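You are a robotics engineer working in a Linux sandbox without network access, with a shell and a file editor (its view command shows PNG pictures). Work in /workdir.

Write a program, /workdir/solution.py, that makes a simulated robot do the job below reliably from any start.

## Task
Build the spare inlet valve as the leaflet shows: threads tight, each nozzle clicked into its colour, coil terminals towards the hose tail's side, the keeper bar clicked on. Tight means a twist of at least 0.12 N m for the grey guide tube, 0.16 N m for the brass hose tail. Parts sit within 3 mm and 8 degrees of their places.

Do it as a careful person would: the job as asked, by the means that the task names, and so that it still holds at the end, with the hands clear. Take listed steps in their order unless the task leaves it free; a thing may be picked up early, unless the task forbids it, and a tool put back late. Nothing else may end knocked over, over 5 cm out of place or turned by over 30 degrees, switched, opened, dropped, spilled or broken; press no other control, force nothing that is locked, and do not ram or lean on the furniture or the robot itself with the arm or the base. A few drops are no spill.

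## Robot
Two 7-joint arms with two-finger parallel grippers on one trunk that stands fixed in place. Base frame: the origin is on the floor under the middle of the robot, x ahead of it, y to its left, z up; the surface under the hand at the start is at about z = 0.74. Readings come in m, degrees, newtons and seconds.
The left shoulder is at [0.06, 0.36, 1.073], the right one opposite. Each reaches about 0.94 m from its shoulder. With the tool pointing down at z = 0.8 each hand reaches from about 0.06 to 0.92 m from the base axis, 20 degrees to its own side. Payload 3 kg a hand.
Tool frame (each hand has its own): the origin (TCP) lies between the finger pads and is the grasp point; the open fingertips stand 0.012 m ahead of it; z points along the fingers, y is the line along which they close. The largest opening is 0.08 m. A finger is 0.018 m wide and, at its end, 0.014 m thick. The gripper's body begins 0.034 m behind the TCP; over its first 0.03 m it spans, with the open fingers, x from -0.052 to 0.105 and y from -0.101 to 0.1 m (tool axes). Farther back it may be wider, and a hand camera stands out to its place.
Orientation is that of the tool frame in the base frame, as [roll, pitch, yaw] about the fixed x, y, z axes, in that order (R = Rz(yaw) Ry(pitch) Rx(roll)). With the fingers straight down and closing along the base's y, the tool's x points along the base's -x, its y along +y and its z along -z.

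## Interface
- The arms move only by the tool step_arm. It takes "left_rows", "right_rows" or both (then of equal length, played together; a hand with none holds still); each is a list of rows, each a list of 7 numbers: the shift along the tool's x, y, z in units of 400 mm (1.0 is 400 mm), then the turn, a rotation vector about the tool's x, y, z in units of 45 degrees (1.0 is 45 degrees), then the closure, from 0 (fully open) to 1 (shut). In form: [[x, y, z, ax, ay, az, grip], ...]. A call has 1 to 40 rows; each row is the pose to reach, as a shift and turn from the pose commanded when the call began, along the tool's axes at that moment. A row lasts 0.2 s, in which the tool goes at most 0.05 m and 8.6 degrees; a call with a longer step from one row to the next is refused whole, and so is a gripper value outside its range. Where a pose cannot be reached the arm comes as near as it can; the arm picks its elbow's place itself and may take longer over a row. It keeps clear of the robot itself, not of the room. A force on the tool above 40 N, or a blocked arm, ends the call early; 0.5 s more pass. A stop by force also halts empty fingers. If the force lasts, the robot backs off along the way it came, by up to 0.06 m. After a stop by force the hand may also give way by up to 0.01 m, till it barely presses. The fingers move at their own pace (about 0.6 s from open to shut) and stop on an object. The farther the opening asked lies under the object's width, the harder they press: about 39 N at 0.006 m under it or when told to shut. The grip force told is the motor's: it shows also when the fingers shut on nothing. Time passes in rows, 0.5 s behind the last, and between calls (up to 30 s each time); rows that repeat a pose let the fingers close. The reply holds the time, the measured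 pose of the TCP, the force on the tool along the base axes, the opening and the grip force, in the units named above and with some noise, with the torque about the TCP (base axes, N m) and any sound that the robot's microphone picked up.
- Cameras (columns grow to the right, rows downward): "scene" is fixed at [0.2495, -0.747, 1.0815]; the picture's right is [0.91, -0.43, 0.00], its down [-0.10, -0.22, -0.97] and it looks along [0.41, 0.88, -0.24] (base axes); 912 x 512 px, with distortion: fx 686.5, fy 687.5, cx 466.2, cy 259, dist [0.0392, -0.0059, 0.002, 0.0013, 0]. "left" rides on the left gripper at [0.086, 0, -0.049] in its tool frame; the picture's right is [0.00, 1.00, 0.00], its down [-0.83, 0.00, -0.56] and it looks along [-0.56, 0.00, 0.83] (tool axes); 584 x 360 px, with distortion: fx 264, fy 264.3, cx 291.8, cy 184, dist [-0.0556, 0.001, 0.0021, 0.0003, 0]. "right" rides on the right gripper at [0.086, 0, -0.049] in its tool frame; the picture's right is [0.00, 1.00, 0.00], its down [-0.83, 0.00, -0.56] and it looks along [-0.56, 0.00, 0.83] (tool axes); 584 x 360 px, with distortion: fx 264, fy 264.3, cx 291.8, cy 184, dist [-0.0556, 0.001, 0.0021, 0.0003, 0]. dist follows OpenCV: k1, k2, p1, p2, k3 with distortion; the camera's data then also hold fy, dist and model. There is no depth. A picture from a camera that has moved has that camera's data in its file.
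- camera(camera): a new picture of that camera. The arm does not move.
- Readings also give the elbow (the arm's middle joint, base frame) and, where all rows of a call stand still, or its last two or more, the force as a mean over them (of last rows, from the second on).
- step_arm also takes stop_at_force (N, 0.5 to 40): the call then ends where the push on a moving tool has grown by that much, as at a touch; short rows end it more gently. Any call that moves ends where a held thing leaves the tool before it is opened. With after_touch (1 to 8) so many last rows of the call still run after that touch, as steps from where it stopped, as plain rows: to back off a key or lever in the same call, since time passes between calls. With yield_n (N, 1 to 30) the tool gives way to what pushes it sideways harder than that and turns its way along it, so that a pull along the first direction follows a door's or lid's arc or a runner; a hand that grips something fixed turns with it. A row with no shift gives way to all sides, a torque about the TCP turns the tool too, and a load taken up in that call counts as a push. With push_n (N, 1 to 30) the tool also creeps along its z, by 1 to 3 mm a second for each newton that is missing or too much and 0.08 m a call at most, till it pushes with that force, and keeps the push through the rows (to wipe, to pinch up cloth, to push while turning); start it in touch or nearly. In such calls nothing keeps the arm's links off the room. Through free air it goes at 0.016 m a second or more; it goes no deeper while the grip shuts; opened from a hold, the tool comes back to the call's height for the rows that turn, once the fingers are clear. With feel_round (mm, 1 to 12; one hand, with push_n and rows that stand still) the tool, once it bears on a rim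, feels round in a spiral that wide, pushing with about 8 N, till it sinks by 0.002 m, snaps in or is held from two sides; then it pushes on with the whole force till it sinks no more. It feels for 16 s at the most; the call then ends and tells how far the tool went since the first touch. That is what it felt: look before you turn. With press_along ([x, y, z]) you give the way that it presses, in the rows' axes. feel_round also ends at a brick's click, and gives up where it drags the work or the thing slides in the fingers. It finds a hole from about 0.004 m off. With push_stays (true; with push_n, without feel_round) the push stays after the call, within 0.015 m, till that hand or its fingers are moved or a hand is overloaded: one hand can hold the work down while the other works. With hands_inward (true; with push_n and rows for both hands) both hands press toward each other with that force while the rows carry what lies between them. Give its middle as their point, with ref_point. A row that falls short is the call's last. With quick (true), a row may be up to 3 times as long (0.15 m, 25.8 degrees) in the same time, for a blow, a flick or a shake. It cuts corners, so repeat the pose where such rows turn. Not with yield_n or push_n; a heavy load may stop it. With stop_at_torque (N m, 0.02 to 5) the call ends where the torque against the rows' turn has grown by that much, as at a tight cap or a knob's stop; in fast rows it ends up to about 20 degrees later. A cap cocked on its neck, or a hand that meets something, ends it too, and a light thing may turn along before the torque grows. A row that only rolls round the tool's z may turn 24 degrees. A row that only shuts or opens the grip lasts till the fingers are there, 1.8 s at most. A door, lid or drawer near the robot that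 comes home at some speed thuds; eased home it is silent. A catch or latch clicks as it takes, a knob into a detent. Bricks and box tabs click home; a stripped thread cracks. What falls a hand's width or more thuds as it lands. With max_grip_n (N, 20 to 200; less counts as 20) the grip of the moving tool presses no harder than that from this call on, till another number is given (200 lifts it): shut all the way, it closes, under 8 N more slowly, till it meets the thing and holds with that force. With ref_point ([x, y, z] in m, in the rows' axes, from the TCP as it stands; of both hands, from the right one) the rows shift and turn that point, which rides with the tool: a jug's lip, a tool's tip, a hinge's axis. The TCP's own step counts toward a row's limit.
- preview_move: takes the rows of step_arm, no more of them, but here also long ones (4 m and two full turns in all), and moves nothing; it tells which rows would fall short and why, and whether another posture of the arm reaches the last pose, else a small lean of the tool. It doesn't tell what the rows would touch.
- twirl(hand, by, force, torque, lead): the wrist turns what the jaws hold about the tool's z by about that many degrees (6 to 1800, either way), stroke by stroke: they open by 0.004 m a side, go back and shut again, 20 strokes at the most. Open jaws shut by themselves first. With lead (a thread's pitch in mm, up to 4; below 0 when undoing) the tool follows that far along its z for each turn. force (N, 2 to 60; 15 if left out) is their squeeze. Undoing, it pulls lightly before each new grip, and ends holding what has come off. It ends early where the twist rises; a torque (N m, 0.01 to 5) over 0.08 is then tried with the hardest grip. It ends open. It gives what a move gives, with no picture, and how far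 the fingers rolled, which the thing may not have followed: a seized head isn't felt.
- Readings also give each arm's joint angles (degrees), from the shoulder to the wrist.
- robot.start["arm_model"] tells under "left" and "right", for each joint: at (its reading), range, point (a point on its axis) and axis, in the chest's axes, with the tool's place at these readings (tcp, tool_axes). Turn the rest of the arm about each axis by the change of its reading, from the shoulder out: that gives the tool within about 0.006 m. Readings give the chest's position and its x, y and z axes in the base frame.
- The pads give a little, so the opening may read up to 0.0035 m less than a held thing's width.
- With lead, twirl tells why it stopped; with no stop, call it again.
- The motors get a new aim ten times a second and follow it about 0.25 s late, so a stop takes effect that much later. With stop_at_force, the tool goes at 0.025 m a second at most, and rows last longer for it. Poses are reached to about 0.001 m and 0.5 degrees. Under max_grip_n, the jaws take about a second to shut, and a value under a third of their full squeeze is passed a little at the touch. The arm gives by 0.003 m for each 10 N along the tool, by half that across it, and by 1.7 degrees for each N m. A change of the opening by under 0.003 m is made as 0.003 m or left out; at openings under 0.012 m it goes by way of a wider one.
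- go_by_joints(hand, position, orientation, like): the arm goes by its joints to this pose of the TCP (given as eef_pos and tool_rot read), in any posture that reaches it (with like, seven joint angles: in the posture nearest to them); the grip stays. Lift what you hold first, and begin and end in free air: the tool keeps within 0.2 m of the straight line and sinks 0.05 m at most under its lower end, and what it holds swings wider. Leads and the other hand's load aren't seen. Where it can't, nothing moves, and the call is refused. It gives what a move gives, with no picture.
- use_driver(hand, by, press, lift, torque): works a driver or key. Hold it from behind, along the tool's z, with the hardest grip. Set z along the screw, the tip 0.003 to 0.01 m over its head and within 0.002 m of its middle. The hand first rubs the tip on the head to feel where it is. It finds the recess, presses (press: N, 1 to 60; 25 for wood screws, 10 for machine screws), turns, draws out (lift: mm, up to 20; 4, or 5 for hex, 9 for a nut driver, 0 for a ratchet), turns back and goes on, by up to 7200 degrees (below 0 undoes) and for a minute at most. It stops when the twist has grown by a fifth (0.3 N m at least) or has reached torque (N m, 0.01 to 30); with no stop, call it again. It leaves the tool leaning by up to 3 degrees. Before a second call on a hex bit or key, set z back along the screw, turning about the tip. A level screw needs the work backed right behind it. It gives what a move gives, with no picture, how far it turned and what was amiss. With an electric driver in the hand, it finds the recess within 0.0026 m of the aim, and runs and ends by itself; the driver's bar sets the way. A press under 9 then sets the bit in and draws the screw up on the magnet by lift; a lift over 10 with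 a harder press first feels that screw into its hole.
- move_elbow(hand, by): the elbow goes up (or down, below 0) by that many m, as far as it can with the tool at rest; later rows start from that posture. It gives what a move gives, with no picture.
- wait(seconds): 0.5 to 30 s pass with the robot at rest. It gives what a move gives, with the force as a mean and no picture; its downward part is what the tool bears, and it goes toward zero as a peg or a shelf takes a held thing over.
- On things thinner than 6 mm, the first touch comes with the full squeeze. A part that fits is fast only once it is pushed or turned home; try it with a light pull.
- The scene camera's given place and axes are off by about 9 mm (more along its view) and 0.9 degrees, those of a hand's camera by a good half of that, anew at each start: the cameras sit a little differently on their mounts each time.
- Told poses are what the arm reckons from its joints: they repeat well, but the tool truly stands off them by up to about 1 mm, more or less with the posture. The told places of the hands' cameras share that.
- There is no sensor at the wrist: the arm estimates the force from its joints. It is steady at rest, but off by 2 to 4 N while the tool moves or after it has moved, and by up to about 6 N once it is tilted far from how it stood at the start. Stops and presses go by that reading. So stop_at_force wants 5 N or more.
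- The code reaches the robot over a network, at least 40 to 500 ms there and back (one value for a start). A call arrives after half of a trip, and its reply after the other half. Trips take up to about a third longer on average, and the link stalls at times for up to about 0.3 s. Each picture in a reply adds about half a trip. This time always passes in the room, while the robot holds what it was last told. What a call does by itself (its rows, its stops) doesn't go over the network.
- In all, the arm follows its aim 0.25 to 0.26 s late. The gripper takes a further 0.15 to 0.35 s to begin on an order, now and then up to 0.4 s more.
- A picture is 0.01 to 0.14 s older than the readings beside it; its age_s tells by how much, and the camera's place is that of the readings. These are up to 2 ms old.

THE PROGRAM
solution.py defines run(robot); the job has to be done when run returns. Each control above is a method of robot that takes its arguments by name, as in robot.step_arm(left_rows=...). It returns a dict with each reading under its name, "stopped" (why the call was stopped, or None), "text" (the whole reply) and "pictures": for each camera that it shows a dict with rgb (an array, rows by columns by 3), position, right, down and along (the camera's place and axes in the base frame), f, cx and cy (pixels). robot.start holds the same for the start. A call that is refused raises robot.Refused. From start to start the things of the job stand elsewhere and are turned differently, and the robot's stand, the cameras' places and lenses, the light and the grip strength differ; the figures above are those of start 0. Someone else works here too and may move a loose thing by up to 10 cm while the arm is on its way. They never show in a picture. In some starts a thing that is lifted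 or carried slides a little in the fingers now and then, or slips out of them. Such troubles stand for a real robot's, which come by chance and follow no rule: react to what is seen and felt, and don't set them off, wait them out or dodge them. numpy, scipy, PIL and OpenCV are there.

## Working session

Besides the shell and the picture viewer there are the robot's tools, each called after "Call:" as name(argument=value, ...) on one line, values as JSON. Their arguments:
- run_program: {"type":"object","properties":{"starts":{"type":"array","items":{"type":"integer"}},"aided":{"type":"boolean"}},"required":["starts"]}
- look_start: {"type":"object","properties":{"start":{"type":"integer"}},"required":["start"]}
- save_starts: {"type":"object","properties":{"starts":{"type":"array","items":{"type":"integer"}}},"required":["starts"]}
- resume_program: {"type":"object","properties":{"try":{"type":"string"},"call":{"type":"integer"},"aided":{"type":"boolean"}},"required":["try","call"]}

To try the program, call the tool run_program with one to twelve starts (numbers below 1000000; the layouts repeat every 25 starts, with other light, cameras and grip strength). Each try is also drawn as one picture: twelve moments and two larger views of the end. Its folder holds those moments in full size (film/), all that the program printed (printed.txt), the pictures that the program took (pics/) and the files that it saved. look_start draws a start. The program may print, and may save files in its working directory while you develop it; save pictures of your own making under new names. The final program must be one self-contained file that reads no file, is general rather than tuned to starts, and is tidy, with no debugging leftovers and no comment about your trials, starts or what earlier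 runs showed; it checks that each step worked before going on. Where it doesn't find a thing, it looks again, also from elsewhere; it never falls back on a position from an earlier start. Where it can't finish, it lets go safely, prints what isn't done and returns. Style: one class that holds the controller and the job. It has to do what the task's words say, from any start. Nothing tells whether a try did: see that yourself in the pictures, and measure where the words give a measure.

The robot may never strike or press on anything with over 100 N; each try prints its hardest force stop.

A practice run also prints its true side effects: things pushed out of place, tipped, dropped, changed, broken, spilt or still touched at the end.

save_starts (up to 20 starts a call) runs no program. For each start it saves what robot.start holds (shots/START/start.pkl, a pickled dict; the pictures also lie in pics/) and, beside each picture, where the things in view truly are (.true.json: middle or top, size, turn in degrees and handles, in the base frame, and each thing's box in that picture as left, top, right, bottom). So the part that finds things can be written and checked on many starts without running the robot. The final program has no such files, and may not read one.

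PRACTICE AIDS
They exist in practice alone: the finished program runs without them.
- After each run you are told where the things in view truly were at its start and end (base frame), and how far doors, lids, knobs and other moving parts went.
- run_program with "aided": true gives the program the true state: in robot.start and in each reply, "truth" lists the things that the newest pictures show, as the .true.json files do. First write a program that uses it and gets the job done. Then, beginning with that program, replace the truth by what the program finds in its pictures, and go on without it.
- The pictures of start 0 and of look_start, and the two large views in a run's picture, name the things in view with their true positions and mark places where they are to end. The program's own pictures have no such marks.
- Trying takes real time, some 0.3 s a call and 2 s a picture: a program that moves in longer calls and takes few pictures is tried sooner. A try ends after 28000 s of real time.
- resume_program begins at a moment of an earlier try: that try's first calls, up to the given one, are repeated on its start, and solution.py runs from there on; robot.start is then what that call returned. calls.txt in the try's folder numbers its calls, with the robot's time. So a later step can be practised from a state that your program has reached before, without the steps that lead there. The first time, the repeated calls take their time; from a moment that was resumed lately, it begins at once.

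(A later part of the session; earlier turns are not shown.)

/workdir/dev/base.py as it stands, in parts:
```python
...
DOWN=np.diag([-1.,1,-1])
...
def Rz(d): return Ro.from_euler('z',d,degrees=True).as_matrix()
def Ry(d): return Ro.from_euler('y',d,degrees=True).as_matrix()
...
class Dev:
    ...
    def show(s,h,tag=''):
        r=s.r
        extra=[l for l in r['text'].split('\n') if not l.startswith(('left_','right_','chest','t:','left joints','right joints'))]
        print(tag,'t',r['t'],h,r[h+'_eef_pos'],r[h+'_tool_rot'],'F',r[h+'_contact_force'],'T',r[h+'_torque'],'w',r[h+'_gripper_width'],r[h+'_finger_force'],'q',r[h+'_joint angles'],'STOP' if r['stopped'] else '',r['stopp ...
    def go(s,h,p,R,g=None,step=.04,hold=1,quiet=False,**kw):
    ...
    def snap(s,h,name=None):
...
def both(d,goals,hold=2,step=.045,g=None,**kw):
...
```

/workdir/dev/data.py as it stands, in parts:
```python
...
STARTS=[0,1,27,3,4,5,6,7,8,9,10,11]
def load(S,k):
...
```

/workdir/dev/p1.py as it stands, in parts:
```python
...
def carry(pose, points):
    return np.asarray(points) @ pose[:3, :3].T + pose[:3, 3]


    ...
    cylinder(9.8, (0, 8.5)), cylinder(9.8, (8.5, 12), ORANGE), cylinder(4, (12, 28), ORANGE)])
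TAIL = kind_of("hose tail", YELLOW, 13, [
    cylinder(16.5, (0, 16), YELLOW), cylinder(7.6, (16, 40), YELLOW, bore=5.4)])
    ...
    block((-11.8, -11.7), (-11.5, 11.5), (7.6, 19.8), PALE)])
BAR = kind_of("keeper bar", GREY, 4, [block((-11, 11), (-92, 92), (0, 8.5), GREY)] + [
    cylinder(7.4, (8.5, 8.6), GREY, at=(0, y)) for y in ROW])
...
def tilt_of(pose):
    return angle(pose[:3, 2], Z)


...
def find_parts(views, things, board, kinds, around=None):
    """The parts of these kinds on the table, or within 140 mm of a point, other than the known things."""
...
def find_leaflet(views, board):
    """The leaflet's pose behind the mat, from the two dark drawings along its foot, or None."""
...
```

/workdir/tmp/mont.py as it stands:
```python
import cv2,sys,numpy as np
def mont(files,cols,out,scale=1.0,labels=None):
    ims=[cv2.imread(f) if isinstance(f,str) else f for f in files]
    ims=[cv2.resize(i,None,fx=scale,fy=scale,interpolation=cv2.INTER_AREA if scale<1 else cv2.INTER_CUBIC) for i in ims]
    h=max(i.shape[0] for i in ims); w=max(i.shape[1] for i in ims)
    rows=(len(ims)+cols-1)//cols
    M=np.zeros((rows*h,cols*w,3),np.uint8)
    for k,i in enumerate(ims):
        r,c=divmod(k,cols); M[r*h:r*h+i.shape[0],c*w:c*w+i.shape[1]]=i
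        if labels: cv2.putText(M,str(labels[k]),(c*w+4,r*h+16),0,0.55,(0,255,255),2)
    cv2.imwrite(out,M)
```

```bash
cd /workdir && sed -n 338,390p dev/p1.py; cat dev/data.py dev/t_cal.py dev/t_det.py dev/base.py
```

```text
def rough_board(views, height):
    """The valve's frame from the smallest rectangle round the mat."""
    spots = []
    for view in views:
        mat = cv2.morphologyEx(np.uint8(view.bits & MAT > 0) & open_pixels(view, grow=10),
                               cv2.MORPH_OPEN, np.ones((7, 7)))
        contours = [c[:, 0] for c in cv2.findContours(mat, cv2.RETR_EXTERNAL, cv2.CHAIN_APPROX_NONE)[0]]
        if contours:
            spots.append(on_plane(view, max(contours, key=cv2.contourArea), height)[:, :2])
    if not spots:
        return None
    middle, size, yaw = cv2.minAreaRect(np.float32(np.vstack(spots)))
    if abs(min(size) - 2 * MAT_HALF[0]) > 60 or abs(max(size) - 2 * MAT_HALF[1]) > 90:
        return None
    yaw = (yaw + 90 * (size[0] > size[1]) + 90) % 180 - 90
    return shift(*middle, height) @ turn(Z, yaw) @ shift(*-MAT_MIDDLE)


def calibrate_on_mat(views, board):
    """Moves one camera's mount until the mat's border is a true rectangle in all of its views."""
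    mount, told = views[0].mount, views[0].mount.copy()

    def beyond(view, pixels, frame):
        spots = carry(inv(frame), on_plane(view, pixels, frame[2, 3]))[:, :2]
        return (abs(spots - MAT_MIDDLE) - MAT_HALF).max(1)

    borders = []
    for view in views:
        mat = cv2.morphologyEx(np.uint8(view.bits & MAT > 0), cv2.MORPH_OPEN, np.ones((3, 3)))
        contours = cv2.findContours(mat, cv2.RETR_EXTERNAL, cv2.CHAIN_APPROX_NONE)[0]
        pixels = np.vstack([c[::3, 0] for c in contours if len(c) > 150] or [np.zeros((0, 2), int)])
        clear = cv2.erode(open_pixels(view, grow=14), np.ones((5, 5)), borderValue=0)
        borders.append(pixels[(clear[pixels[:, 1], pixels[:, 0]] > 0) & (abs(beyond(view, pixels, board)) < 30)])

    grains = [abs(beyond(view, pixels + [1, 0], board) - beyond(view, pixels, board)
                  + 1j * (beyond(view, pixels + [0, 1], board) - beyond(view, pixels, board))) + 0.1
              for view, pixels in zip(views, borders)]

    def placed(values):
        mount[:] = nudged(told, values[:6])
        return nudged(board, np.r_[values[6:8], 0, 0, 0, values[8]])

    def misfit(values):
        frame = placed(values)
        misses = [beyond(view, pixels, frame) / grain + values[9]
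                  for view, pixels, grain in zip(views, borders, grains)]
        return np.concatenate(misses + [values[:6] / [10, 10, 10, 1, 1, 1]])

    values = np.zeros(10)
    for scale in (8, 2, 0.7):
        values = least_squares(misfit, values, loss="cauchy", f_scale=scale).x
import sys,glob,pickle,time; sys.path[:0]=['/workdir/dev','/workdir/tmp']
from mont import mont
import numpy as np,cv2
STARTS=[0,1,27,3,4,5,6,7,8,9,10,11]
def load(S,k):
    raw=[pickle.load(open(f,'rb')) for f in sorted(glob.glob(f'/workdir/runs/008_start{k}/v*.pkl'))]
    V=[];M={};W={};told={};T={}
    for p in raw:
        h=p['hand']; tool=S.shift(*p['tcp']*1e3); tool[:3,:3]=p['R']; cam=S.camera_pose(p); rgb,lens=S.straightened(p)
        if h not in M: M[h]=S.inv(tool)@cam; told[h]=M[h].copy(); W[h]=S.table_colour(rgb)
        tool[:3,:3]=cam[:3,:3]@told[h][:3,:3].T
        V.append(S.Record(hand=h,tool=tool,mount=M[h],lens=lens,rgb=rgb,smooth=cv2.GaussianBlur(rgb,(0,0),.5),bits=S.colour_bits(rgb,W[h]),opening=p['w']*1e3,white=W[h]))
        for t in p['truth']: T[(t['name'],tuple(t['centre']))]=t
    return V,M,told,list(T.values())
def draw(S,v,things,z=2,screens=()):
    im=cv2.resize(np.uint8(np.clip(255*(np.maximum(v.rgb[...,::-1],0)/v.white[::-1]*.85)**.8,0,255)),None,fx=z,fy=z,interpolation=cv2.INTER_CUBIC)
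    for sh,P in things:
        pts=S.edge_terms(v,sh,P,screens,2)[0]
        for a in (S.project(v,pts)*z+(z-1)/2).round().astype(int): im[a[1]:a[1]+1+(z>1),a[0]:a[0]+1+(z>1)]=(255,0,255)
    return im
def dims(S,items,names,reach=2):
    "items: (view,shape,pose,screens); names: per-solid group name -> prints corrections"
    rows={};off=[];W=[];n=0
    for v,sh,P,scr in items:
        pts,pl,o,w=S.edge_terms(v,sh,P,scr,reach); q=S.carry(S.inv(P),pts); pl=pl@P[:3,:3]
        def add(key,m,d):
            if m.any(): rows.setdefault(key,[]).append((n+np.nonzero(m)[0],(pl[m]*(d[m] if d.ndim>1 else d)).sum(1)))
        for s,nm in zip(sh,names):
            if nm is None: continue
            ins=((q>s.low-1e-4)&(q<s.high+1e-4)).all(1)
            if s.radius:
                d=np.c_[q[:,:2]-s.at,0*q[:,0]]; r=S.norm(d,axis=1); d/=r[:,None]+1e-9
                a=ins&(abs(r-s.radius)<1e-4); b=ins&(abs(r-s.bore)<1e-4)
                add((nm,'r',s.radius),a,d); add((nm,'bore',s.bore),b,d)
                add((nm,'z0',s.low[2]),(a|b)&(abs(q[:,2]-s.low[2])<1e-4),S.Z); add((nm,'z1',s.high[2]),(a|b)&(abs(q[:,2]-s.high[2])<1e-4),S.Z)
            else:
                for k in range(3):
                    for e in (s.low,s.high):
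                        if k==1: add((nm,'|y|',round(abs(e[k])-(v.opening/2 if nm=='pad' else 0),1)),ins&(abs(q[:,k]-e[k])<1e-4),np.eye(3)[k]*np.sign(e[k]))
                        else: add((nm,'xyz'[k],e[k]),ins&(abs(q[:,k]-e[k])<1e-4),np.eye(3)[k])
        off.append(o);W.append(w);n+=len(o)
    off=np.concatenate(off);W=np.concatenate(W);J=np.zeros((n,len(rows)))
    for c,l in enumerate(rows.values()):
        for i,x in l: J[i,c]+=x
    d=np.linalg.solve(J.T@(J*W[:,None])+np.eye(len(rows)),J.T@(W*off))
    print('  '.join(f'{k[0]}.{k[1]} {k[2]:.1f}{x:+.2f}(q{W[J[:,c]!=0].mean():.2f})' for c,(k,x) in enumerate(zip(rows,d))))
def showbits(S,v):
    im=np.full(v.bits.shape+(3,),255,np.uint8)
    for b,c in [(S.PALE,(225,225,225)),(S.MAT,(60,70,40)),(S.STEEL,(120,120,120)),(S.GREY,(255,150,200)),(S.BLUE,(255,0,0)),(S.GREEN,(0,220,0)),(S.YELLOW,(0,230,230)),(S.ORANGE,(0,140,255)),(S.BRICK,(40,40,130)),(S.RED,(0,0,255))]: im[v.bits&b>0]=c
    return im[::-1,::-1]
def crops(S,windows,spot,things=(),r=45,out=200):
    a=[];b=[]
    for v,clear in windows:
        c=S.project(v,spot); d=S.norm(S.eye_of(v)[:3,3]-spot); z=out/(2*r*264/d)
        A=np.array([[z,0,out/2-z*c[0]],[0,z,out/2-z*c[1]]])
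        im=cv2.warpAffine(np.uint8(np.clip(255*(np.maximum(v.rgb[...,::-1],0)/v.white[::-1]*.85)**.8,0,255)),A,(out,out),flags=cv2.INTER_CUBIC)
        m=np.ascontiguousarray(showbits(S,v)[::-1,::-1]); m[clear==0]//=3; m=cv2.warpAffine(m,A,(out,out),flags=cv2.INTER_NEAREST)
        for sh,P in things:
            for q in (S.project(v,S.edge_terms(v,sh,P,[],2)[0])@A[:,:2].T+A[:,2]).round().astype(int):
                if (q>=0).all(): im[q[1]:q[1]+2,q[0]:q[0]+2]=(255,0,255)
        a.append(im);b.append(m)
    return a,b
from data import *
import p1 as S
np.set_printoptions(precision=2,suppress=True,linewidth=200)
out={}; S.DBG=0
for k in STARTS:
    V,M,told,T=load(S,k); t=time.time()
    B=S.rough_board(V[:8],751); 
    if B is None: print(k,'no board'); continue
    o={}
    for h in M:
        vs=[v for v in V if v.hand==h]
        b=S.calibrate_on_mat(vs,B); m1=S.offset(told[h],M[h])
        b2,q=S.calibrate_on_body(vs[3:],b)
        print(k,h[0],'board',b[:2,3],round(S.bearing(b[:,0]),2),'body',b2[:3,3],round(S.bearing(b2[:,0]),2),'q %.2f'%q,m1,S.offset(told[h],M[h]))
        o[h]=(M[h].copy(),b,b2)
    out[k]=o
pickle.dump(out,open('/workdir/dev/cals.pkl','wb')); print(time.time()-t)
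from data import *
import p1 as S
np.set_printoptions(precision=1,suppress=True,linewidth=200)
C=pickle.load(open('/workdir/dev/cals.pkl','rb')); ims=[]
ks=[int(a) for a in sys.argv[1:] if a[0]!="v"] or STARTS; S.DBG=("v" in sys.argv)+2*("vv" in sys.argv)
H={'strainer':14,'plunger':13.5,'guide tube':28,'coil':15}
for k in ks:
    V,M,told,T=load(S,k)
    for h in M: M[h][:]=C[k][h][0]
    B=C[k]['left'][2]; t0=time.time()
    L=S.find_leaflet(V,B); t1=time.time()
    things=[(S.BODY,B),(S.FIXTURES,B),(S.LEAFLET,L)]
    P=S.find_parts(V,things,B,S.KINDS)
    msg=[];used=set()
    for t in T:
        c=np.array(t['centre'])*1e3
        cand=[(S.norm(S.carry(p.pose,[6.75*(p.kind is S.COIL),0,H.get(p.kind.name,10)])-c),i) for i,p in enumerate(P) if all(w in t['name'] for w in p.kind.name.split())]
        d,i=min(cand or [(999,0)])
        if d>10: msg.append(f"MISSING {t['name']} {c}"); continue
        p=P[i]; dt=S.tilt_of(p.pose)-t['tilt']; dy=S.wrapped(S.bearing(p.pose[:,0])-t['yaw']-90) if p.kind is S.COIL and t['tilt']==0 else 0
        if d>1.8 or abs(dt)>5 or abs(dy)>4: msg.append(f"{p.kind.name} d{d:.1f} tilt {t['tilt']}{dt:+.0f} yaw{dy:+.0f}")
    n=[sum(p.kind is q for p in P) for q in S.KINDS]
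    print(k,'%.1f %.1fs'%(t1-t0,time.time()-t1),n,'OK' if n==[1,4,4,1,1,4,1,1,1,1] else 'BAD','min share %.2f sup %.2f'%(min(p.share for p in P),min(p.support for p in P)),msg)
    ims=[draw(S,V[i],things+[(p.kind.shape,p.pose) for p in P],2,[(S.fingers(80),V[i].tool)])[::-1,::-1] for i in (2,3,4,5)]
mont(ims,2,'/workdir/tmp/a.png',.8)
import numpy as np, time, pickle, json, cv2
from scipy.spatial.transform import Rotation as Ro
DOWN=np.diag([-1.,1,-1])
CAM_R=np.array([[0,1,0],[-.827,0,-.5622],[-.5622,0,.827]]).T
CAM_P=np.array([.086,0,-.049])
def Rz(d): return Ro.from_euler('z',d,degrees=True).as_matrix()
def Ry(d): return Ro.from_euler('y',d,degrees=True).as_matrix()
def Rx(d): return Ro.from_euler('x',d,degrees=True).as_matrix()
def pose(r,h):
    return np.array(r[h+'_eef_pos']), Ro.from_euler('xyz',r[h+'_tool_rot'],degrees=True).as_matrix()
class Dev:
    def __init__(s,robot):
        s.robot=robot; s.r=robot.start; s.g={h:1-s.r[h+'_gripper_width']/.08 if s.r[h+'_finger_force']<5 else 1 for h in('left','right')}; s.n=0
        s.g={h:float(np.clip(g,0,1)) for h,g in s.g.items()}
    def show(s,h,tag=''):
        r=s.r
        extra=[l for l in r['text'].split('\n') if not l.startswith(('left_','right_','chest','t:','left joints','right joints'))]
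        print(tag,'t',r['t'],h,r[h+'_eef_pos'],r[h+'_tool_rot'],'F',r[h+'_contact_force'],'T',r[h+'_torque'],'w',r[h+'_gripper_width'],r[h+'_finger_force'],'q',r[h+'_joint angles'],'STOP' if r['stopped'] else '',r['stopped'] or '',extra)
    def go(s,h,p,R,g=None,step=.04,hold=1,quiet=False,**kw):
        if g is not None: s.g[h]=g
        p0,R0=pose(s.r,h)
        d=R0.T@(np.array(p)-p0); w=Ro.from_matrix(R0.T@R).as_rotvec(degrees=True)
        n=int(max(np.linalg.norm(d)/step,np.linalg.norm(w)/8,0))+1
        rows=[list(d*k/n/0.4)+list(w*k/n/45)+[s.g[h]] for k in range(1,n+1)]
        rows+= [rows[-1]]*hold
        s.r=s.robot.step_arm(**{h+'_rows':rows[:40]},**kw)
        if not quiet: s.show(h,'go')
    def grip(s,h,g,**kw):
        s.g[h]=g
        s.r=s.robot.step_arm(**{h+'_rows':[[0,0,0,0,0,0,g]]},**kw); s.show(h,'grip')
    def snap(s,h,name=None):
        r=s.robot.camera(camera=h); p=r['pictures'][h]
        p=dict(p); p['hand']=h
        if h!='scene':
            p['tcp'],p['R']=pose(s.r,h); p['w']=s.r[h+'_gripper_width']
        p['truth']=r.get('truth')
        s.n+=1
        pickle.dump(p,open(f'{name or "v%02d"%s.n}.pkl','wb'))
        return p
    def look(s,h,target,dist,yaw=0,tilt=0,name=None,**kw):
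        "camera axis through target; tool = Rz(yaw) Ry(tilt) DOWN"
        R=Rz(yaw)@Ry(tilt)@DOWN
        c=np.array(target)-R@CAM_R[:,2]*dist
        s.go(h,c-R@CAM_P,R,hold=2,**kw)
        return s.snap(h,name)
def both(d,goals,hold=2,step=.045,g=None,**kw):
    D={}
    for h,(p,R) in goals.items():
        p0,R0=pose(d.r,h); D[h]=(R0.T@(np.array(p)-p0),Ro.from_matrix(R0.T@R).as_rotvec(degrees=True))
        if g is not None: d.g[h]=g
    n=int(max(max(np.linalg.norm(a)/step,np.linalg.norm(w)/8) for a,w in D.values()))+1
    d.r=d.robot.step_arm(**{h+'_rows':[list(a*min(k,n)/n/.4)+list(w*min(k,n)/n/45)+[d.g[h]] for k in range(1,n+1+hold)] for h,(a,w) in D.items()},**kw)
    if d.r['stopped']: print(d.r['stopped'])
```

View /workdir/start0/pics/000_scene.png

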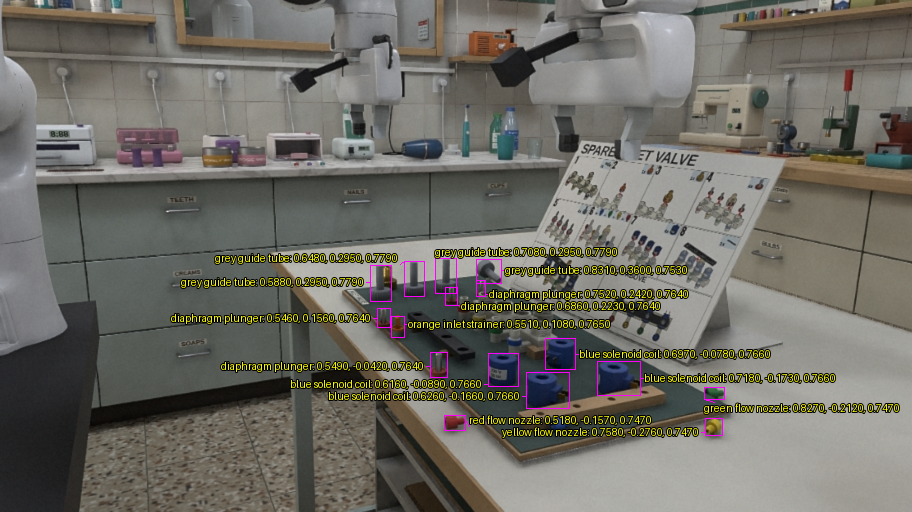

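```bash
cd /workdir/dev && cat > t_all.py <<'E'
from data import *
import p1 as S
C=pickle.load(open('/workdir/dev/cals.pkl','rb'))
for k in [int(a) for a in sys.argv[1:]]:
    V,M,told,T=load(S,k)
    for h in M: M[h][:]=C[k][h][0]
    B=C[k]['left'][2]
    L=S.find_leaflet(V,B)
    P=S.find_parts(V,[(S.BODY,B),(S.FIXTURES,B),(S.LEAFLET,L)],B,S.KINDS)
    pickle.dump((B,L,[(p.kind.name,p.pose) for p in P]),open(f'/workdir/tmp/lay{k}.pkl','wb'))
E
export OMP_NUM_THREADS=1; (python t_all.py 0 1 27 3 4 5 & python t_all.py 6 7 8 9 10 11; wait)
cat > t_show.py <<'E'
from data import *
import p1 as S
ims=[]
for k in STARTS:
    B,L,P=pickle.load(open(f'/workdir/tmp/lay{k}.pkl','rb'))
    im=np.full((520,1000,3),255,np.uint8)
    px=lambda p:np.int32(np.c_[500-p[:,1],980-p[:,0]])
    K={q.name:q for q in S.KINDS}
    col={'coil':(200,60,0),'guide tube':(120,120,120),'hose tail':(0,170,200),'strainer':(0,120,255),'plunger':(40,40,140),'red nozzle':(0,0,255),'yellow nozzle':(0,230,230),'green nozzle':(0,200,0),'blue nozzle':(255,0,0),'keeper bar':(0,0,0)}
    for sh,T,c in [([S.BOARD],B,(220,235,220)),(S.LEAFLET,L,(230,230,250)),(S.FIXTURES,B,(150,200,220)),(S.BODY,B,(180,180,180))]+[(K[n].shape,T,col[n]) for n,T in P]:
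        for s in sh: cv2.fillConvexPoly(im,cv2.convexHull(px(S.carry(T,s.corners))),c)
    for n,T in P:
        if S.tilt_of(T)>5: cv2.putText(im,'%d'%S.tilt_of(T),tuple(px(T[None,:3,3])[0]+[15,-10]),0,.7,(0,0,0),2)
    for y in (360,-360):
        cv2.circle(im,(500-y,980-60),800,(0,0,255),1)
    cv2.putText(im,str(k),(10,30),0,1,(0,0,0),2)
    ims.append(im)
mont(ims,3,'/workdir/tmp/a.png',.62)
E
python t_show.py
```

```text
(no output)
```

View /workdir/tmp/a.png

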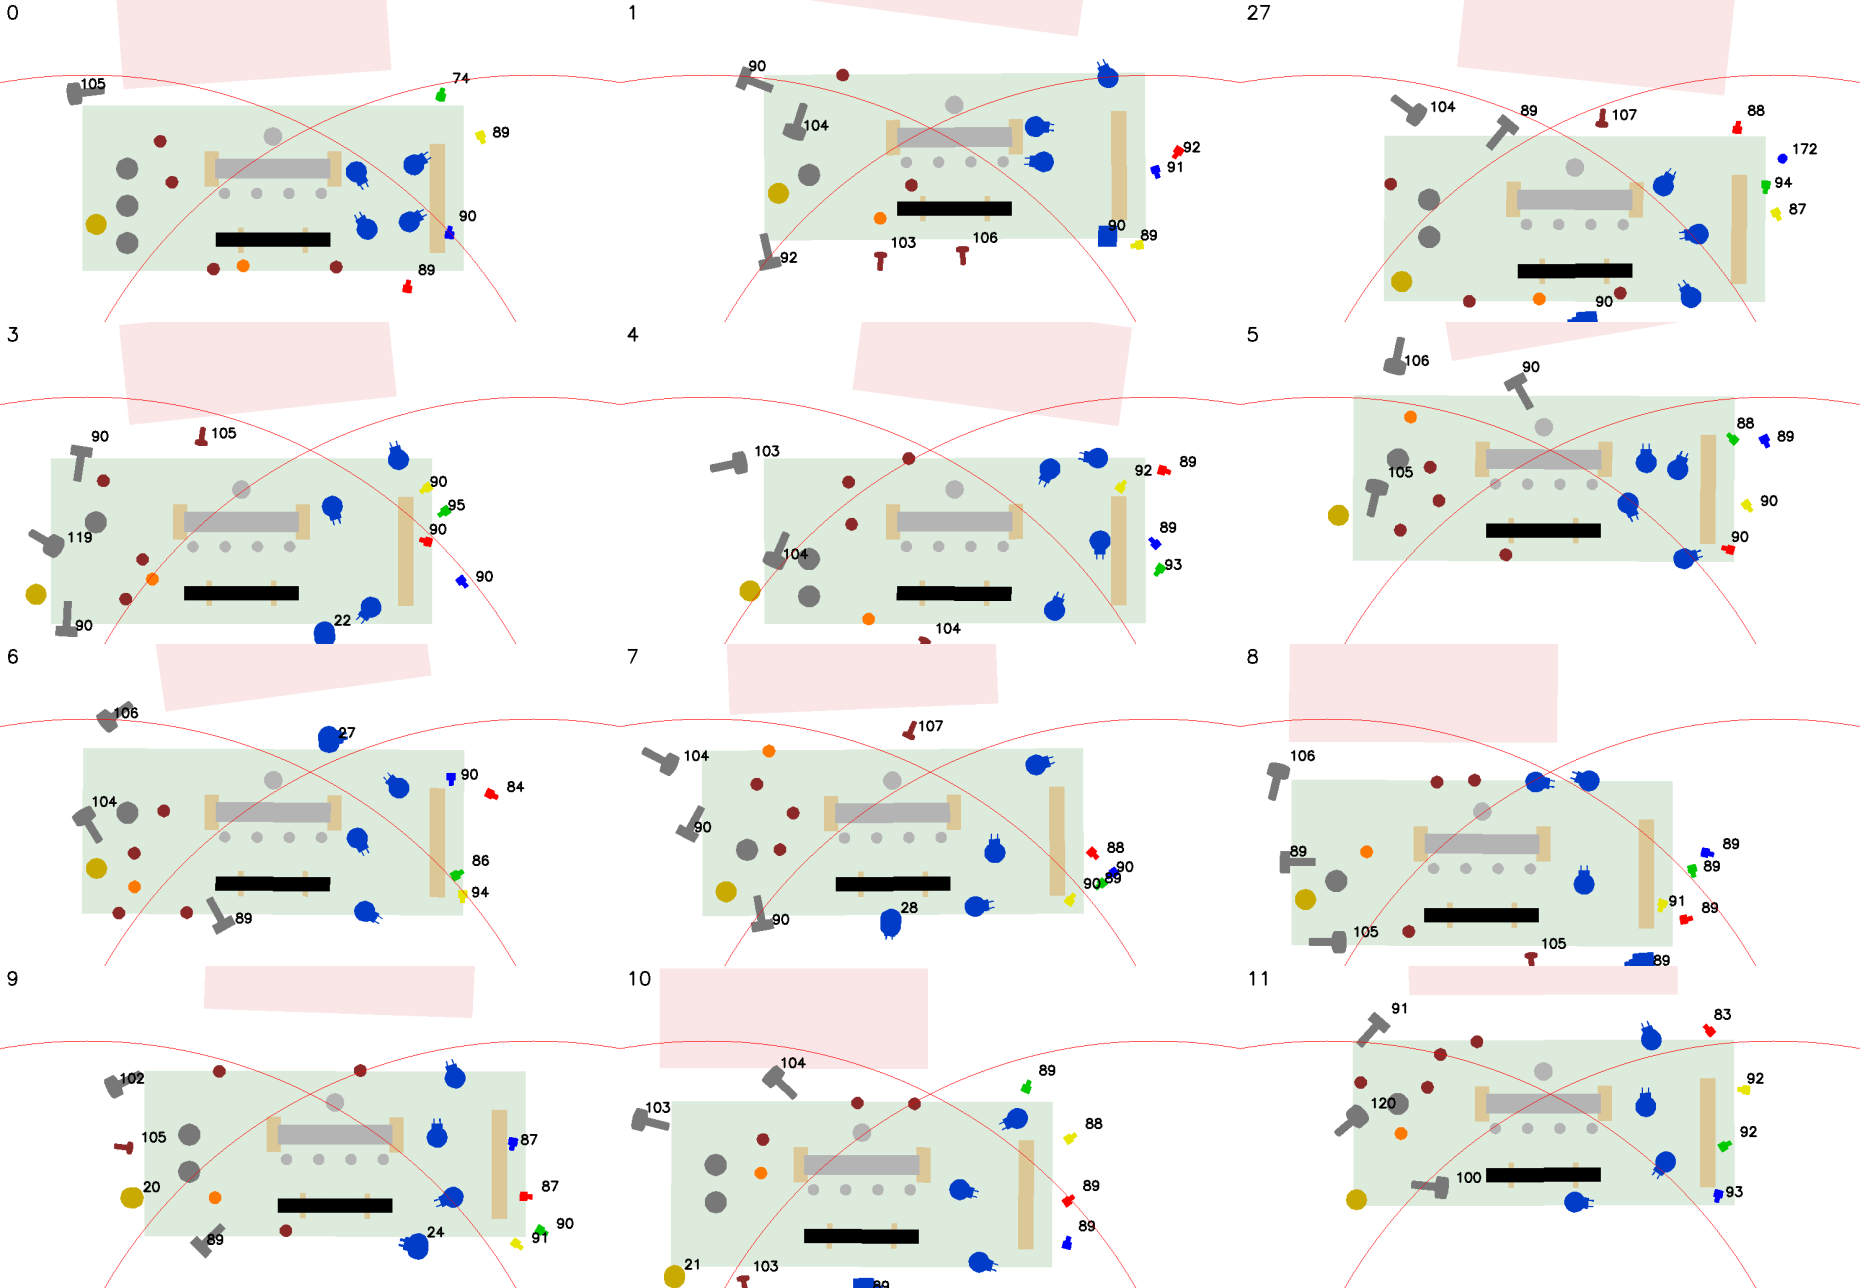

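```bash
cd /workdir && cat dev/view.py; ls runs/006_start2/*.pkl | wc -l; cut -c1-420 runs/006_start2/printed.txt | head -40; python dev/view.py 006_start2 3 1 1 2 3 4 5 6 2>&1 | tail -3
```

```text
import sys,pickle,cv2,glob,numpy as np
sys.path.insert(0,'/workdir/tmp')
from mont import mont
def load(f): return pickle.load(open(f,'rb'))
def bgr(p,gain=1.3,flip=True):
    i=np.clip(p['rgb'][...,::-1].astype(float)*gain,0,255).astype(np.uint8)
    return np.ascontiguousarray(i[::-1,::-1]) if flip and p['hand']!='scene' else i
if __name__=='__main__':
    run=glob.glob(f'/workdir/runs/{sys.argv[1]}*')[0]; cols=int(sys.argv[2]); sc=float(sys.argv[3]); names=sys.argv[4:]
    names=[n if not n.isdigit() else 'v%02d'%int(n) for n in names]
    mont([bgr(load(f'{run}/{n}.pkl')) for n in names],cols,'/workdir/tmp/a.png',sc,names)
17
go t 6.2 left [0.4989, 0.0172, 0.7798] [180.0, -0.1, -180.0] F [1.3, -0.2, -0.2] T [0.02, 0.15, 0.29] w 0.0275 0.1 q [31.8, 31.2, 5.6, 124.2, -6.8, 24.9, 42.8]   []
grip t 7.3 left [0.4989, 0.0172, 0.7794] [180.0, -0.1, -180.0] F [1.0, -0.3, -0.7] T [0.0, 0.1, 0.25] w 0.0067 32.4 q [31.8, 31.2, 5.6, 124.2, -6.8, 24.9, 42.8]   []
go t 12.0 left [0.7097, -0.0406, 0.8219] [179.9, 0.2, -180.0] F [-1.1, 0.9, -1.5] T [-0.17, -0.21, 0.18] w 0.0067 31.7 q [28.5, 57.3, 4.8, 66.8, -5.1, 56.0, 34.0]   []
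go t 15.4 left [0.7101, -0.0401, 0.8013] [179.9, 0.2, -180.0] F [-1.6, 0.1, 0.3] T [-0.12, -0.27, 0.28] w 0.0067 32.5 q [28.6, 59.5, 4.6, 65.9, -5.1, 54.7, 34.0] STOP stopped in row 14 (left hand): the force on the tool changed by as much as was asked; the commanded pose now lies on the row's line, as far along as the tool got ["stopped in row 14 (left hand): the force on the tool changed by as much as was asked; the
grip t 16.6 left [0.7101, -0.0401, 0.8012] [179.9, 0.2, -180.0] F [-1.7, 0.2, 0.0] T [-0.13, -0.27, 0.28] w 0.0197 0.1 q [28.6, 59.5, 4.6, 65.9, -5.1, 54.7, 34.0]   []
go t 22.7 left [0.5262, 0.2391, 0.7851] [-179.8, 0.0, -180.0] F [-1.4, 0.0, -0.1] T [-0.07, -0.17, 0.29] w 0.0347 0.0 q [12.0, 22.7, 2.1, 139.6, -2.1, 17.8, 15.9]   []
grip t 23.9 left [0.5261, 0.2391, 0.7847] [-179.8, 0.0, -180.0] F [-1.6, -0.9, 0.3] T [0.0, -0.2, 0.32] w 0.0161 31.8 q [12.0, 22.8, 2.1, 139.6, -2.1, 17.7, 15.9]   []
go t 28.9 left [0.7099, -0.0397, 0.8402] [179.9, 0.2, 180.0] F [0.3, 0.9, -0.8] T [-0.15, 0.03, 0.25] w 0.0159 31.9 q [28.1, 55.4, 5.4, 67.4, -5.5, 57.3, 34.1]   []
go t 32.9 left [0.7101, -0.0395, 0.8141] [180.0, -0.1, 180.0] F [0.0, 0.1, 0.4] T [-0.05, -0.09, 0.34] w 0.0157 32.6 q [28.1, 58.3, 5.3, 66.2, -5.5, 55.8, 34.0] STOP stopped in row 17 (left hand): the force on the tool changed by as much as was asked; the commanded pose now lies on the row's line, as far along as the tool got ["stopped in row 17 (left hand): the force on the tool changed by as much as was asked; the 
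twirl t 67.7 left [0.7105, -0.0397, 0.8117] [-179.6, -0.6, 119.7] F [-0.1, 0.0, 0.9] T [-0.28, -0.04, 0.21] w 0.0157 5.5 q [25.5, 59.4, 9.4, 64.8, -9.6, 57.3, -24.6] STOP the force on the tool passed its limit at 40 N (the readings are from after the stop); the commanded pose is now the measured one ['stops so far: 1, the hardest at 40 N', 'stopped: the force on the tool passed its limit at 40 N (the readings are fro
twirl t 105.0 left [0.7099, -0.0399, 0.8101] [-179.6, -0.6, 44.0] F [0.8, -0.3, 0.0] T [-0.03, -0.1, 0.26] w 0.026 0.0 q [19.2, 60.7, 19.7, 65.2, -21.2, 57.6, -95.0] STOP the twist at the wrist rose to the torque asked for ['stops so far: 1, the hardest at 40 N', 'fingers rolled: 487.0', 'strokes: 5', 'stopped: the twist at the wrist rose to the torque asked for']
go t 106.2 left [0.7097, -0.0404, 0.8604] [-179.6, -0.6, 44.0] F [1.6, 0.8, -0.4] T [-0.32, 0.07, 0.33] w 0.032 0.0 q [18.5, 55.9, 20.7, 66.4, -20.3, 61.3, -95.3]   ['stops so far: 1, the hardest at 40 N']
go t 112.9 left [0.4942, 0.1305, 0.7754] [-180.0, 0.0, -179.7] F [0.5, -0.7, 0.3] T [-0.04, 0.07, 0.2] w 0.0281 0.2 q [26.2, 25.2, 1.4, 137.4, -1.9, 17.5, 29.6]   ['stops so far: 1, the hardest at 40 N']
grip t 114.0 left [0.4942, 0.1305, 0.7754] [-180.0, 0.0, -179.7] F [0.6, -0.6, 0.4] T [-0.08, 0.07, 0.19] w 0.007 31.8 q [26.2, 25.2, 1.4, 137.4, -1.9, 17.5, 29.6]   ['stops so far: 1, the hardest at 40 N']
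go t 118.5 left [0.6586, 0.0377, 0.8191] [179.9, 0.0, 180.0] F [-0.7, -1.0, 0.7] T [-0.01, -0.23, 0.33] w 0.007 31.7 q [26.5, 41.7, 2.1, 95.9, -2.2, 42.4, 29.6]   ['stops so far: 1, the hardest at 40 N']
go t 121.2 left [0.6579, 0.0384, 0.8036] [179.9, 0.0, 180.0] F [-2.2, -0.3, 0.3] T [-0.09, -0.2, 0.29] w 0.007 32.1 q [26.5, 43.3, 2.0, 95.7, -2.3, 41.0, 29.6] STOP stopped in row 10 (left hand): the force on the tool changed by as much as was asked; the commanded pose now lies on the row's line, as far along as the tool got ['stops so far: 1, the hardest at 40 N', "stopped in row 10 (left hand): the force on the too
grip t 122.4 left [0.6579, 0.0384, 0.8035] [179.9, 0.0, 180.0] F [-2.3, -0.4, 0.1] T [-0.08, -0.2, 0.29] w 0.02 0.0 q [26.5, 43.3, 2.0, 95.7, -2.3, 41.0, 29.6]   ['stops so far: 1, the hardest at 40 N']
go t 127.6 left [0.5973, 0.1957, 0.799] [-179.8, 0.0, 179.9] F [1.0, 0.5, 0.5] T [-0.11, 0.06, 0.22] w 0.032 0.0 q [16.2, 28.9, 0.7, 123.9, -0.4, 27.2, 17.1]   ['stops so far: 1, the hardest at 40 N']
grip t 128.8 left [0.5972, 0.1956, 0.7989] [179.7, -0.1, 179.9] F [0.7, 0.5, 0.3] T [-0.2, 0.0, 0.26] w 0.013 32.2 q [16.8, 28.9, 0.3, 123.8, -0.9, 27.5, 17.7]   ['stops so far: 1, the hardest at 40 N']
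go t 133.3 left [0.6584, 0.039, 0.8587] [179.9, -0.1, 179.9] F [-0.8, 0.4, -0.1] T [-0.09, -0.16, 0.3] w 0.013 32.6 q [25.7, 37.6, 2.9, 96.5, -2.5, 46.1, 29.6]   ['stops so far: 1, the hardest at 40 N']
go t 136.3 left [0.6587, 0.0385, 0.84] [179.9, -0.1, 179.9] F [-0.3, 0.1, 0.6] T [-0.23, -0.06, 0.27] w 0.013 32.2 q [25.8, 39.6, 2.8, 96.1, -2.6, 44.5, 29.7] STOP stopped in row 12 (left hand): the force on the tool changed by as much as was asked; the commanded pose now lies on the row's line, as far along as the tool got ['stops so far: 1, the hardest at 40 N', "stopped in row 12 (left hand): the force on the tool
twirl t 176.9 left [0.6575, 0.0388, 0.8376] [-179.7, -0.5, -0.3] F [1.7, 0.8, -0.3] T [-0.22, 0.1, 0.33] w 0.0218 0.0 q [-0.3, 45.7, 33.5, 95.4, -32.3, 48.6, -133.2]   ['stops so far: 1, the hardest at 40 N', 'fingers rolled: 720.0', 'strokes: 5']
twirl t 211.1 left [0.6577, 0.038, 0.8368] [-179.8, 0.2, 102.3] F [-1.1, 0.5, -0.4] T [-0.13, -0.13, 0.34] w 0.0204 0.1 q [14.7, 41.0, 15.5, 96.0, -14.0, 44.9, -41.2] STOP the twist at the wrist rose to the torque asked for ['stops so far: 1, the hardest at 40 N', 'fingers rolled: 254.0', 'strokes: 4', 'stopped: the twist at the wrist rose to the torque asked for']
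go t 212.3 left [0.6573, 0.0382, 0.887] [-179.8, 0.2, 102.3] F [-0.3, -0.2, 0.0] T [-0.06, -0.19, 0.22] w 0.0324 0.0 q [13.8, 36.0, 16.8, 96.3, -12.5, 49.5, -42.0]   ['stops so far: 1, the hardest at 40 N']
go t 215.3 left [0.6257, -0.0001, 0.8677] [179.9, 19.9, 180.0] F [-1.6, -0.2, 1.7] T [-0.3, -0.07, 0.07] w 0.0324 0.0 q [43.7, 31.6, -11.2, 112.1, -15.4, 21.0, 48.5]   ['stops so far: 1, the hardest at 40 N']
```

```bash
cd /workdir && python -c "
import pickle
s=pickle.load(open('shots/3/start.pkl','rb'))
print(s.keys()); print(s['text'][:1500]); print(s['arm_model']['left']); print({k:v for k,v in s['pictures']['left'].items() if k!='rgb'})
for k in range(12):
    s=pickle.load(open(f'shots/{k}/start.pkl','rb')); print(s['left_eef_pos'],s['right_eef_pos'],s['chest position'],s['chest axes'][0], s['left_tool_rot'])
"; tail -25 runs/007_start2/printed.txt | cut -c1-500
```

```text
dict_keys(['stopped', 'text', 't', 'left_eef_pos', 'left_tool_rot', 'left_contact_force', 'left_torque', 'left_gripper_width', 'left_finger_force', 'left_joint angles', 'left_elbow', 'right_eef_pos', 'right_tool_rot', 'right_contact_force', 'right_torque', 'right_gripper_width', 'right_finger_force', 'right_joint angles', 'right_elbow', 'chest position', 'chest axes', 'pictures', 'arm_model'])
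t: 0.0
left_eef_pos: [0.5205, 0.2903, 1.068]
left_tool_rot: [-180.0, 0.0, -179.9]
left_contact_force: [0.0, 0.0, 0.3]
left_torque: [-0.02, 0.0, 0.01]
left_gripper_width: 0.08
left_finger_force: 0.0
left_joint angles: [3.8, -13.7, 4.6, 134.3, 1.2, 59.4, 7.7]
left_elbow: [0.064, 0.3528, 1.399]
right_eef_pos: [0.4897, -0.1866, 0.995]
right_tool_rot: [180.0, 0.0, -180.0]
right_contact_force: [0.0, 0.0, 0.0]
right_torque: [0.0, 0.0, -0.01]
right_gripper_width: 0.08
right_finger_force: 0.1
right_joint angles: [16.6, -8.5, 5.4, 140.5, 1.1, 48.0, 21.2]
right_elbow: [0.0908, -0.343, 1.3981]
chest position: [-0.0003, 0.0001, 1.0731]
chest axes: [[1.0, -0.0002, 0.0], [0.0002, 1.0, 0.0], [0.0, 0.0, 1.0]]
{'at': [3.83, -13.73, 4.55, 134.31, 1.23, 59.42, 7.74], 'range': [[-164.0, 164.0], [-99.0, 99.0], [-164.0, 164.0], [6.0, 174.0], [-164.0, 164.0], [-33.0, 179.0], [-209.0, 119.0]], 'point': [[0.06, 0.36, 0.0], [0.06, 0.36, 0.0], [-0.0149, 0.365, 0.307], [0.0644, 0.3531, 0.3265], [0.4334, 0.302, 0.2019], [0.4334, 0.302, 0.2019], [0.5205, 0.2904, 0.0949]], 'axis': [[0.0, 0.0, -1.0], [0.0667, 0.9978, 0.0], [0.2369, -0.0158, -0.9714], [0.1435, 0.9895, 0.0188], [-0.8531, 0.114, 0.5092], [0.1327, 0.9912, 0.0004], [0.0006, -0.0005, 1.0]], 'slides': [False, False, False, False, False, False, False], 'tcp': [0.5205, 0.2904, -0.0051], 'tool_axes': [[-1.0, -0.002, 0.0006], [-0.002, 1.0, 0.0005], [-0.0006, 0.0005, -1.0]]}
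{'position': array([0.4334, 0.2904, 1.1169]), 'right': array([-0.0022,  1.    , -0.    ]), 'down': array([0.8283, 0.0018, 0.5603]), 'along': array([ 0.5603,  0.0012, -0.8283]), 'f': 264.0, 'cx': 291.8, 'cy': 184.0, 'fy': 264.3, 'dist': array([-0.0556,  0.001 ,  0.0021,  0.0003,  0.    ]), 'model': 'radial', 'age_s': 0.021}
[0.5511, 0.2303, 1.033] [0.6317, -0.2208, 1.0391] [-0.0001, 0.0001, 1.0731] [1.0, -0.0002, 0.0] [180.0, 0.0, 180.0]
[0.5096, 0.1616, 1.0476] [0.5244, -0.2915, 1.0513] [-0.0001, 0.0002, 1.073] [1.0, 0.0, 0.0] [-179.9, 0.0, 180.0]
[0.6787, 0.0448, 1.0645] [0.4069, -0.3724, 1.0317] [-0.0, -0.0001, 1.0732] [1.0, 0.0, 0.0] [180.0, 0.0, -180.0]
[0.5205, 0.2903, 1.068] [0.4897, -0.1866, 0.995] [-0.0003, 0.0001, 1.0731] [1.0, -0.0002, 0.0] [-180.0, 0.0, -179.9]
[0.64, 0.1904, 1.0083] [0.4729, -0.2211, 1.0991] [0.0001, 0.0002, 1.073] [1.0, 0.0, 0.0] [180.0, 0.0, -180.0]
[0.498, 0.2154, 1.0698] [0.515, -0.2643, 1.0977] [-0.0, -0.0, 1.0731] [1.0, -0.0002, 0.0] [180.0, 0.0, 180.0]
[0.5988, 0.3331, 1.0476] [0.6457, -0.1849, 1.0734] [-0.0, -0.0001, 1.0731] [1.0, -0.0002, 0.0] [-180.0, 0.0, 180.0]
[0.6334, 0.2703, 1.0584] [0.5219, -0.222, 1.0348] [0.0001, 0.0002, 1.0731] [1.0, -0.0002, 0.0] [180.0, 0.0, -180.0]
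[0.5505, 0.2822, 1.0801] [0.6067, -0.2723, 1.1012] [-0.0001, -0.0, 1.073] [1.0, -0.0002, 0.0] [-180.0, -0.1, 179.9]
[0.6311, 0.2101, 1.0531] [0.4643, -0.2339, 1.0445] [0.0001, -0.0001, 1.073] [1.0, -0.0002, 0.0] [-180.0, 0.0, 180.0]
[0.5904, 0.2712, 1.0649] [0.625, -0.2677, 1.0843] [0.0, -0.0, 1.073] [1.0, 0.0, 0.0] [180.0, 0.1, 180.0]
[0.567, 0.2548, 1.0588] [0.6176, -0.3081, 1.0933] [0.0, -0.0, 1.0731] [1.0, -0.0002, 0.0] [-180.0, 0.0, -180.0]
-6 -133.9 Tz 0.24 Fz 3.4 0.0128  [] [('diaph', 148.0, 0.792), ('grey ', 86.0, 0.804)]
grip t 258.7 left [0.6578, 0.038, 0.8216] [-179.9, -0.2, -133.9] F [-1.2, -1.1, 0.7] T [0.02, -0.26, 0.19] w 0.0238 0.0 q [35.4, 41.7, -8.1, 96.1, 8.2, 42.8, 69.4]   ['stops so far: 1, the hardest at 40 N']
go t 263.0 left [0.7103, -0.0405, 0.7974] [179.8, -0.1, -139.8] F [-0.7, 0.6, 1.4] T [-0.2, -0.1, 0.24] w 0.0458 0.1 q [35.5, 60.4, -6.0, 64.9, 6.4, 55.3, 69.0] STOP stopped in row 6 (left hand): the force on the tool passed its limit at 40 N (the readings are from after the stop); the commanded pose is now the measured one ['stops so far: 2, the hardest at 40 N', 'stopped in row 6 (left hand): the force on the tool passed its limit at 40 N (the readings are from after the stop); the commanded p
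grip t 264.6 left [0.7102, -0.0404, 0.7975] [179.8, -0.1, -139.8] F [-1.2, 1.4, 1.0] T [-0.23, -0.1, 0.21] w 0.0324 32.3 q [35.5, 60.3, -6.0, 65.0, 6.4, 55.2, 69.0]   ['stops so far: 2, the hardest at 40 N']
3 -142.3 Tz 0.39 Fz 1.6 0.0323  [] [('orang', -114.0, 0.787)]
6 -145.6 Tz 0.46 Fz 1.3 0.0321  [] [('orang', -114.0, 0.787)]
9 -148.5 Tz 0.45 Fz 1.2 0.032  [] [('orang', -114.0, 0.787)]
12 -151.1 Tz 0.63 Fz 2.2 0.0319  [] [('orang', -114.0, 0.787)]
15 -154.4 Tz 0.39 Fz 1.4 0.0319  [] [('orang', -114.0, 0.787)]
18 -157.0 Tz 0.56 Fz 1.4 0.0319  [] [('orang', -114.0, 0.787)]
21 -160.0 Tz 0.72 Fz 0.7 0.0319  [] [('orang', -114.0, 0.787)]
24 -163.1 Tz 0.65 Fz 0.8 0.032  [] [('orang', -114.0, 0.787)]
30 -169.0 Tz 0.44 Fz 0.7 0.0324  [] [('orang', -114.0, 0.787)]
36 -175.5 Tz 0.5 Fz 0.4 0.0324  [] [('orang', -114.0, 0.787)]
42 178.4 Tz 0.35 Fz 0.5 0.032  [] [('orang', -114.0, 0.787)]
48 172.8 Tz 0.57 Fz 0.4 0.0317  [] [('orang', -114.0, 0.787)]
54 167.0 Tz 0.68 Fz 0.9 0.032  [] [('orang', -114.0, 0.787)]
60 161.0 Tz 0.69 Fz -0.2 0.0324  [] [('orang', -114.0, 0.787)]
66 154.8 Tz 0.51 Fz 0.5 0.0324  [] [('orang', -114.0, 0.787)]
72 148.5 Tz 0.33 Fz -0.2 0.032  [] [('orang', -114.0, 0.787)]
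78 142.8 Tz 0.52 Fz 0.0 0.0317  [] [('orang', -114.0, 0.787)]
84 137.1 Tz 0.85 Fz -0.4 0.032  [] [('orang', -114.0, 0.787)]
90 130.9 Tz 0.55 Fz -0.3 0.0324  [] [('orang', -114.0, 0.787)]
96 124.5 Tz 0.34 Fz 0.0 0.0324  [] [('orang', -114.0, 0.787)]
grip t 292.6 left [0.7105, -0.0409, 0.7976] [-180.0, -0.3, 124.0] F [1.0, 0.9, -0.3] T [-0.21, 0.07, 0.16] w 0.0464 0.0 q [25.2, 60.8, 10.1, 64.6, -10.8, 55.7, -19.6]   ['stops so far: 2, the hardest at 40 N']
```

View /workdir/tmp/a.png

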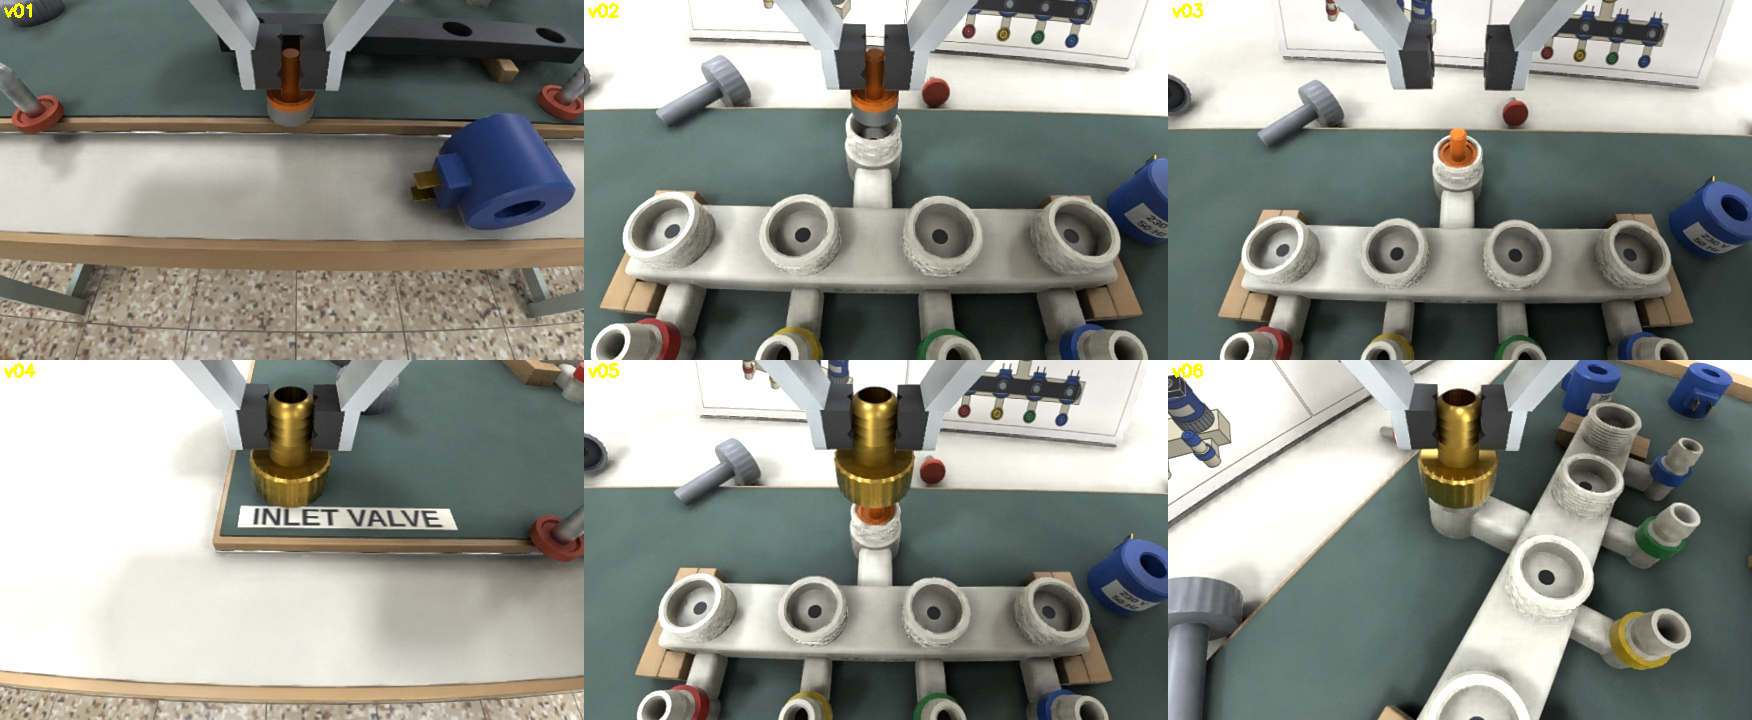

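```bash
cd /workdir && cat > solution.py <<'E'
import sys; sys.path.insert(0,'/workdir/dev')
from base import *
def run(robot):
    d=Dev(robot)
    C=np.array([.54,0,.89])
    RL=Rz(-90)@Ry(-45)@DOWN; RR=Rz(90)@Ry(-45)@DOWN
    both(d,{'left':(C+[0,.2,.08],RL),'right':(C+[0,-.15,.05],RR)})
    d.show('left');d.show('right')
    d.go('right',C,RR,g=.91)
    d.g['left']=.72
    for s in (.1,.06,.04,.024,.018):
        d.go('left',C-RL[:,2]*s,RL,step=.015,hold=2); print('   want',C-RL[:,2]*s); d.show('right')
    d.snap('scene');d.snap('left');d.snap('right')
    d.go('left',C-RL[:,2]*.08,RL,step=.02)
    RL2=RL@Rz(90)
    d.go('left',C-RL[:,2]*.08,RL2,step=.02)
    for s in (.05,.04,):
        d.go('left',C-RL[:,2]*s,RL2,step=.015,hold=2,stop_at_force=6); print('   want',C-RL[:,2]*s)
    d.snap('scene')
    d.go('left',C-RL[:,2]*.15,RL2,step=.02)
    C=np.array([.54,0,.93])
    RL=Rz(-90)@Ry(-80)@DOWN; RR=Rz(90)@Ry(-80)@DOWN
    both(d,{'left':(C+[0,.15,.02],RL),'right':(C+[0,-.0,.0],RR)})
    d.show('left');d.show('right')
    for s in (.06,.04,.03):
        d.go('left',C-RL[:,2]*s,RL,step=.015,hold=2); print('   want',C-RL[:,2]*s)
    d.snap('scene');d.snap('left')
    d.go('left',C-RL[:,2]*.15,RL,step=.02)
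E
```

```text
(no output)
```

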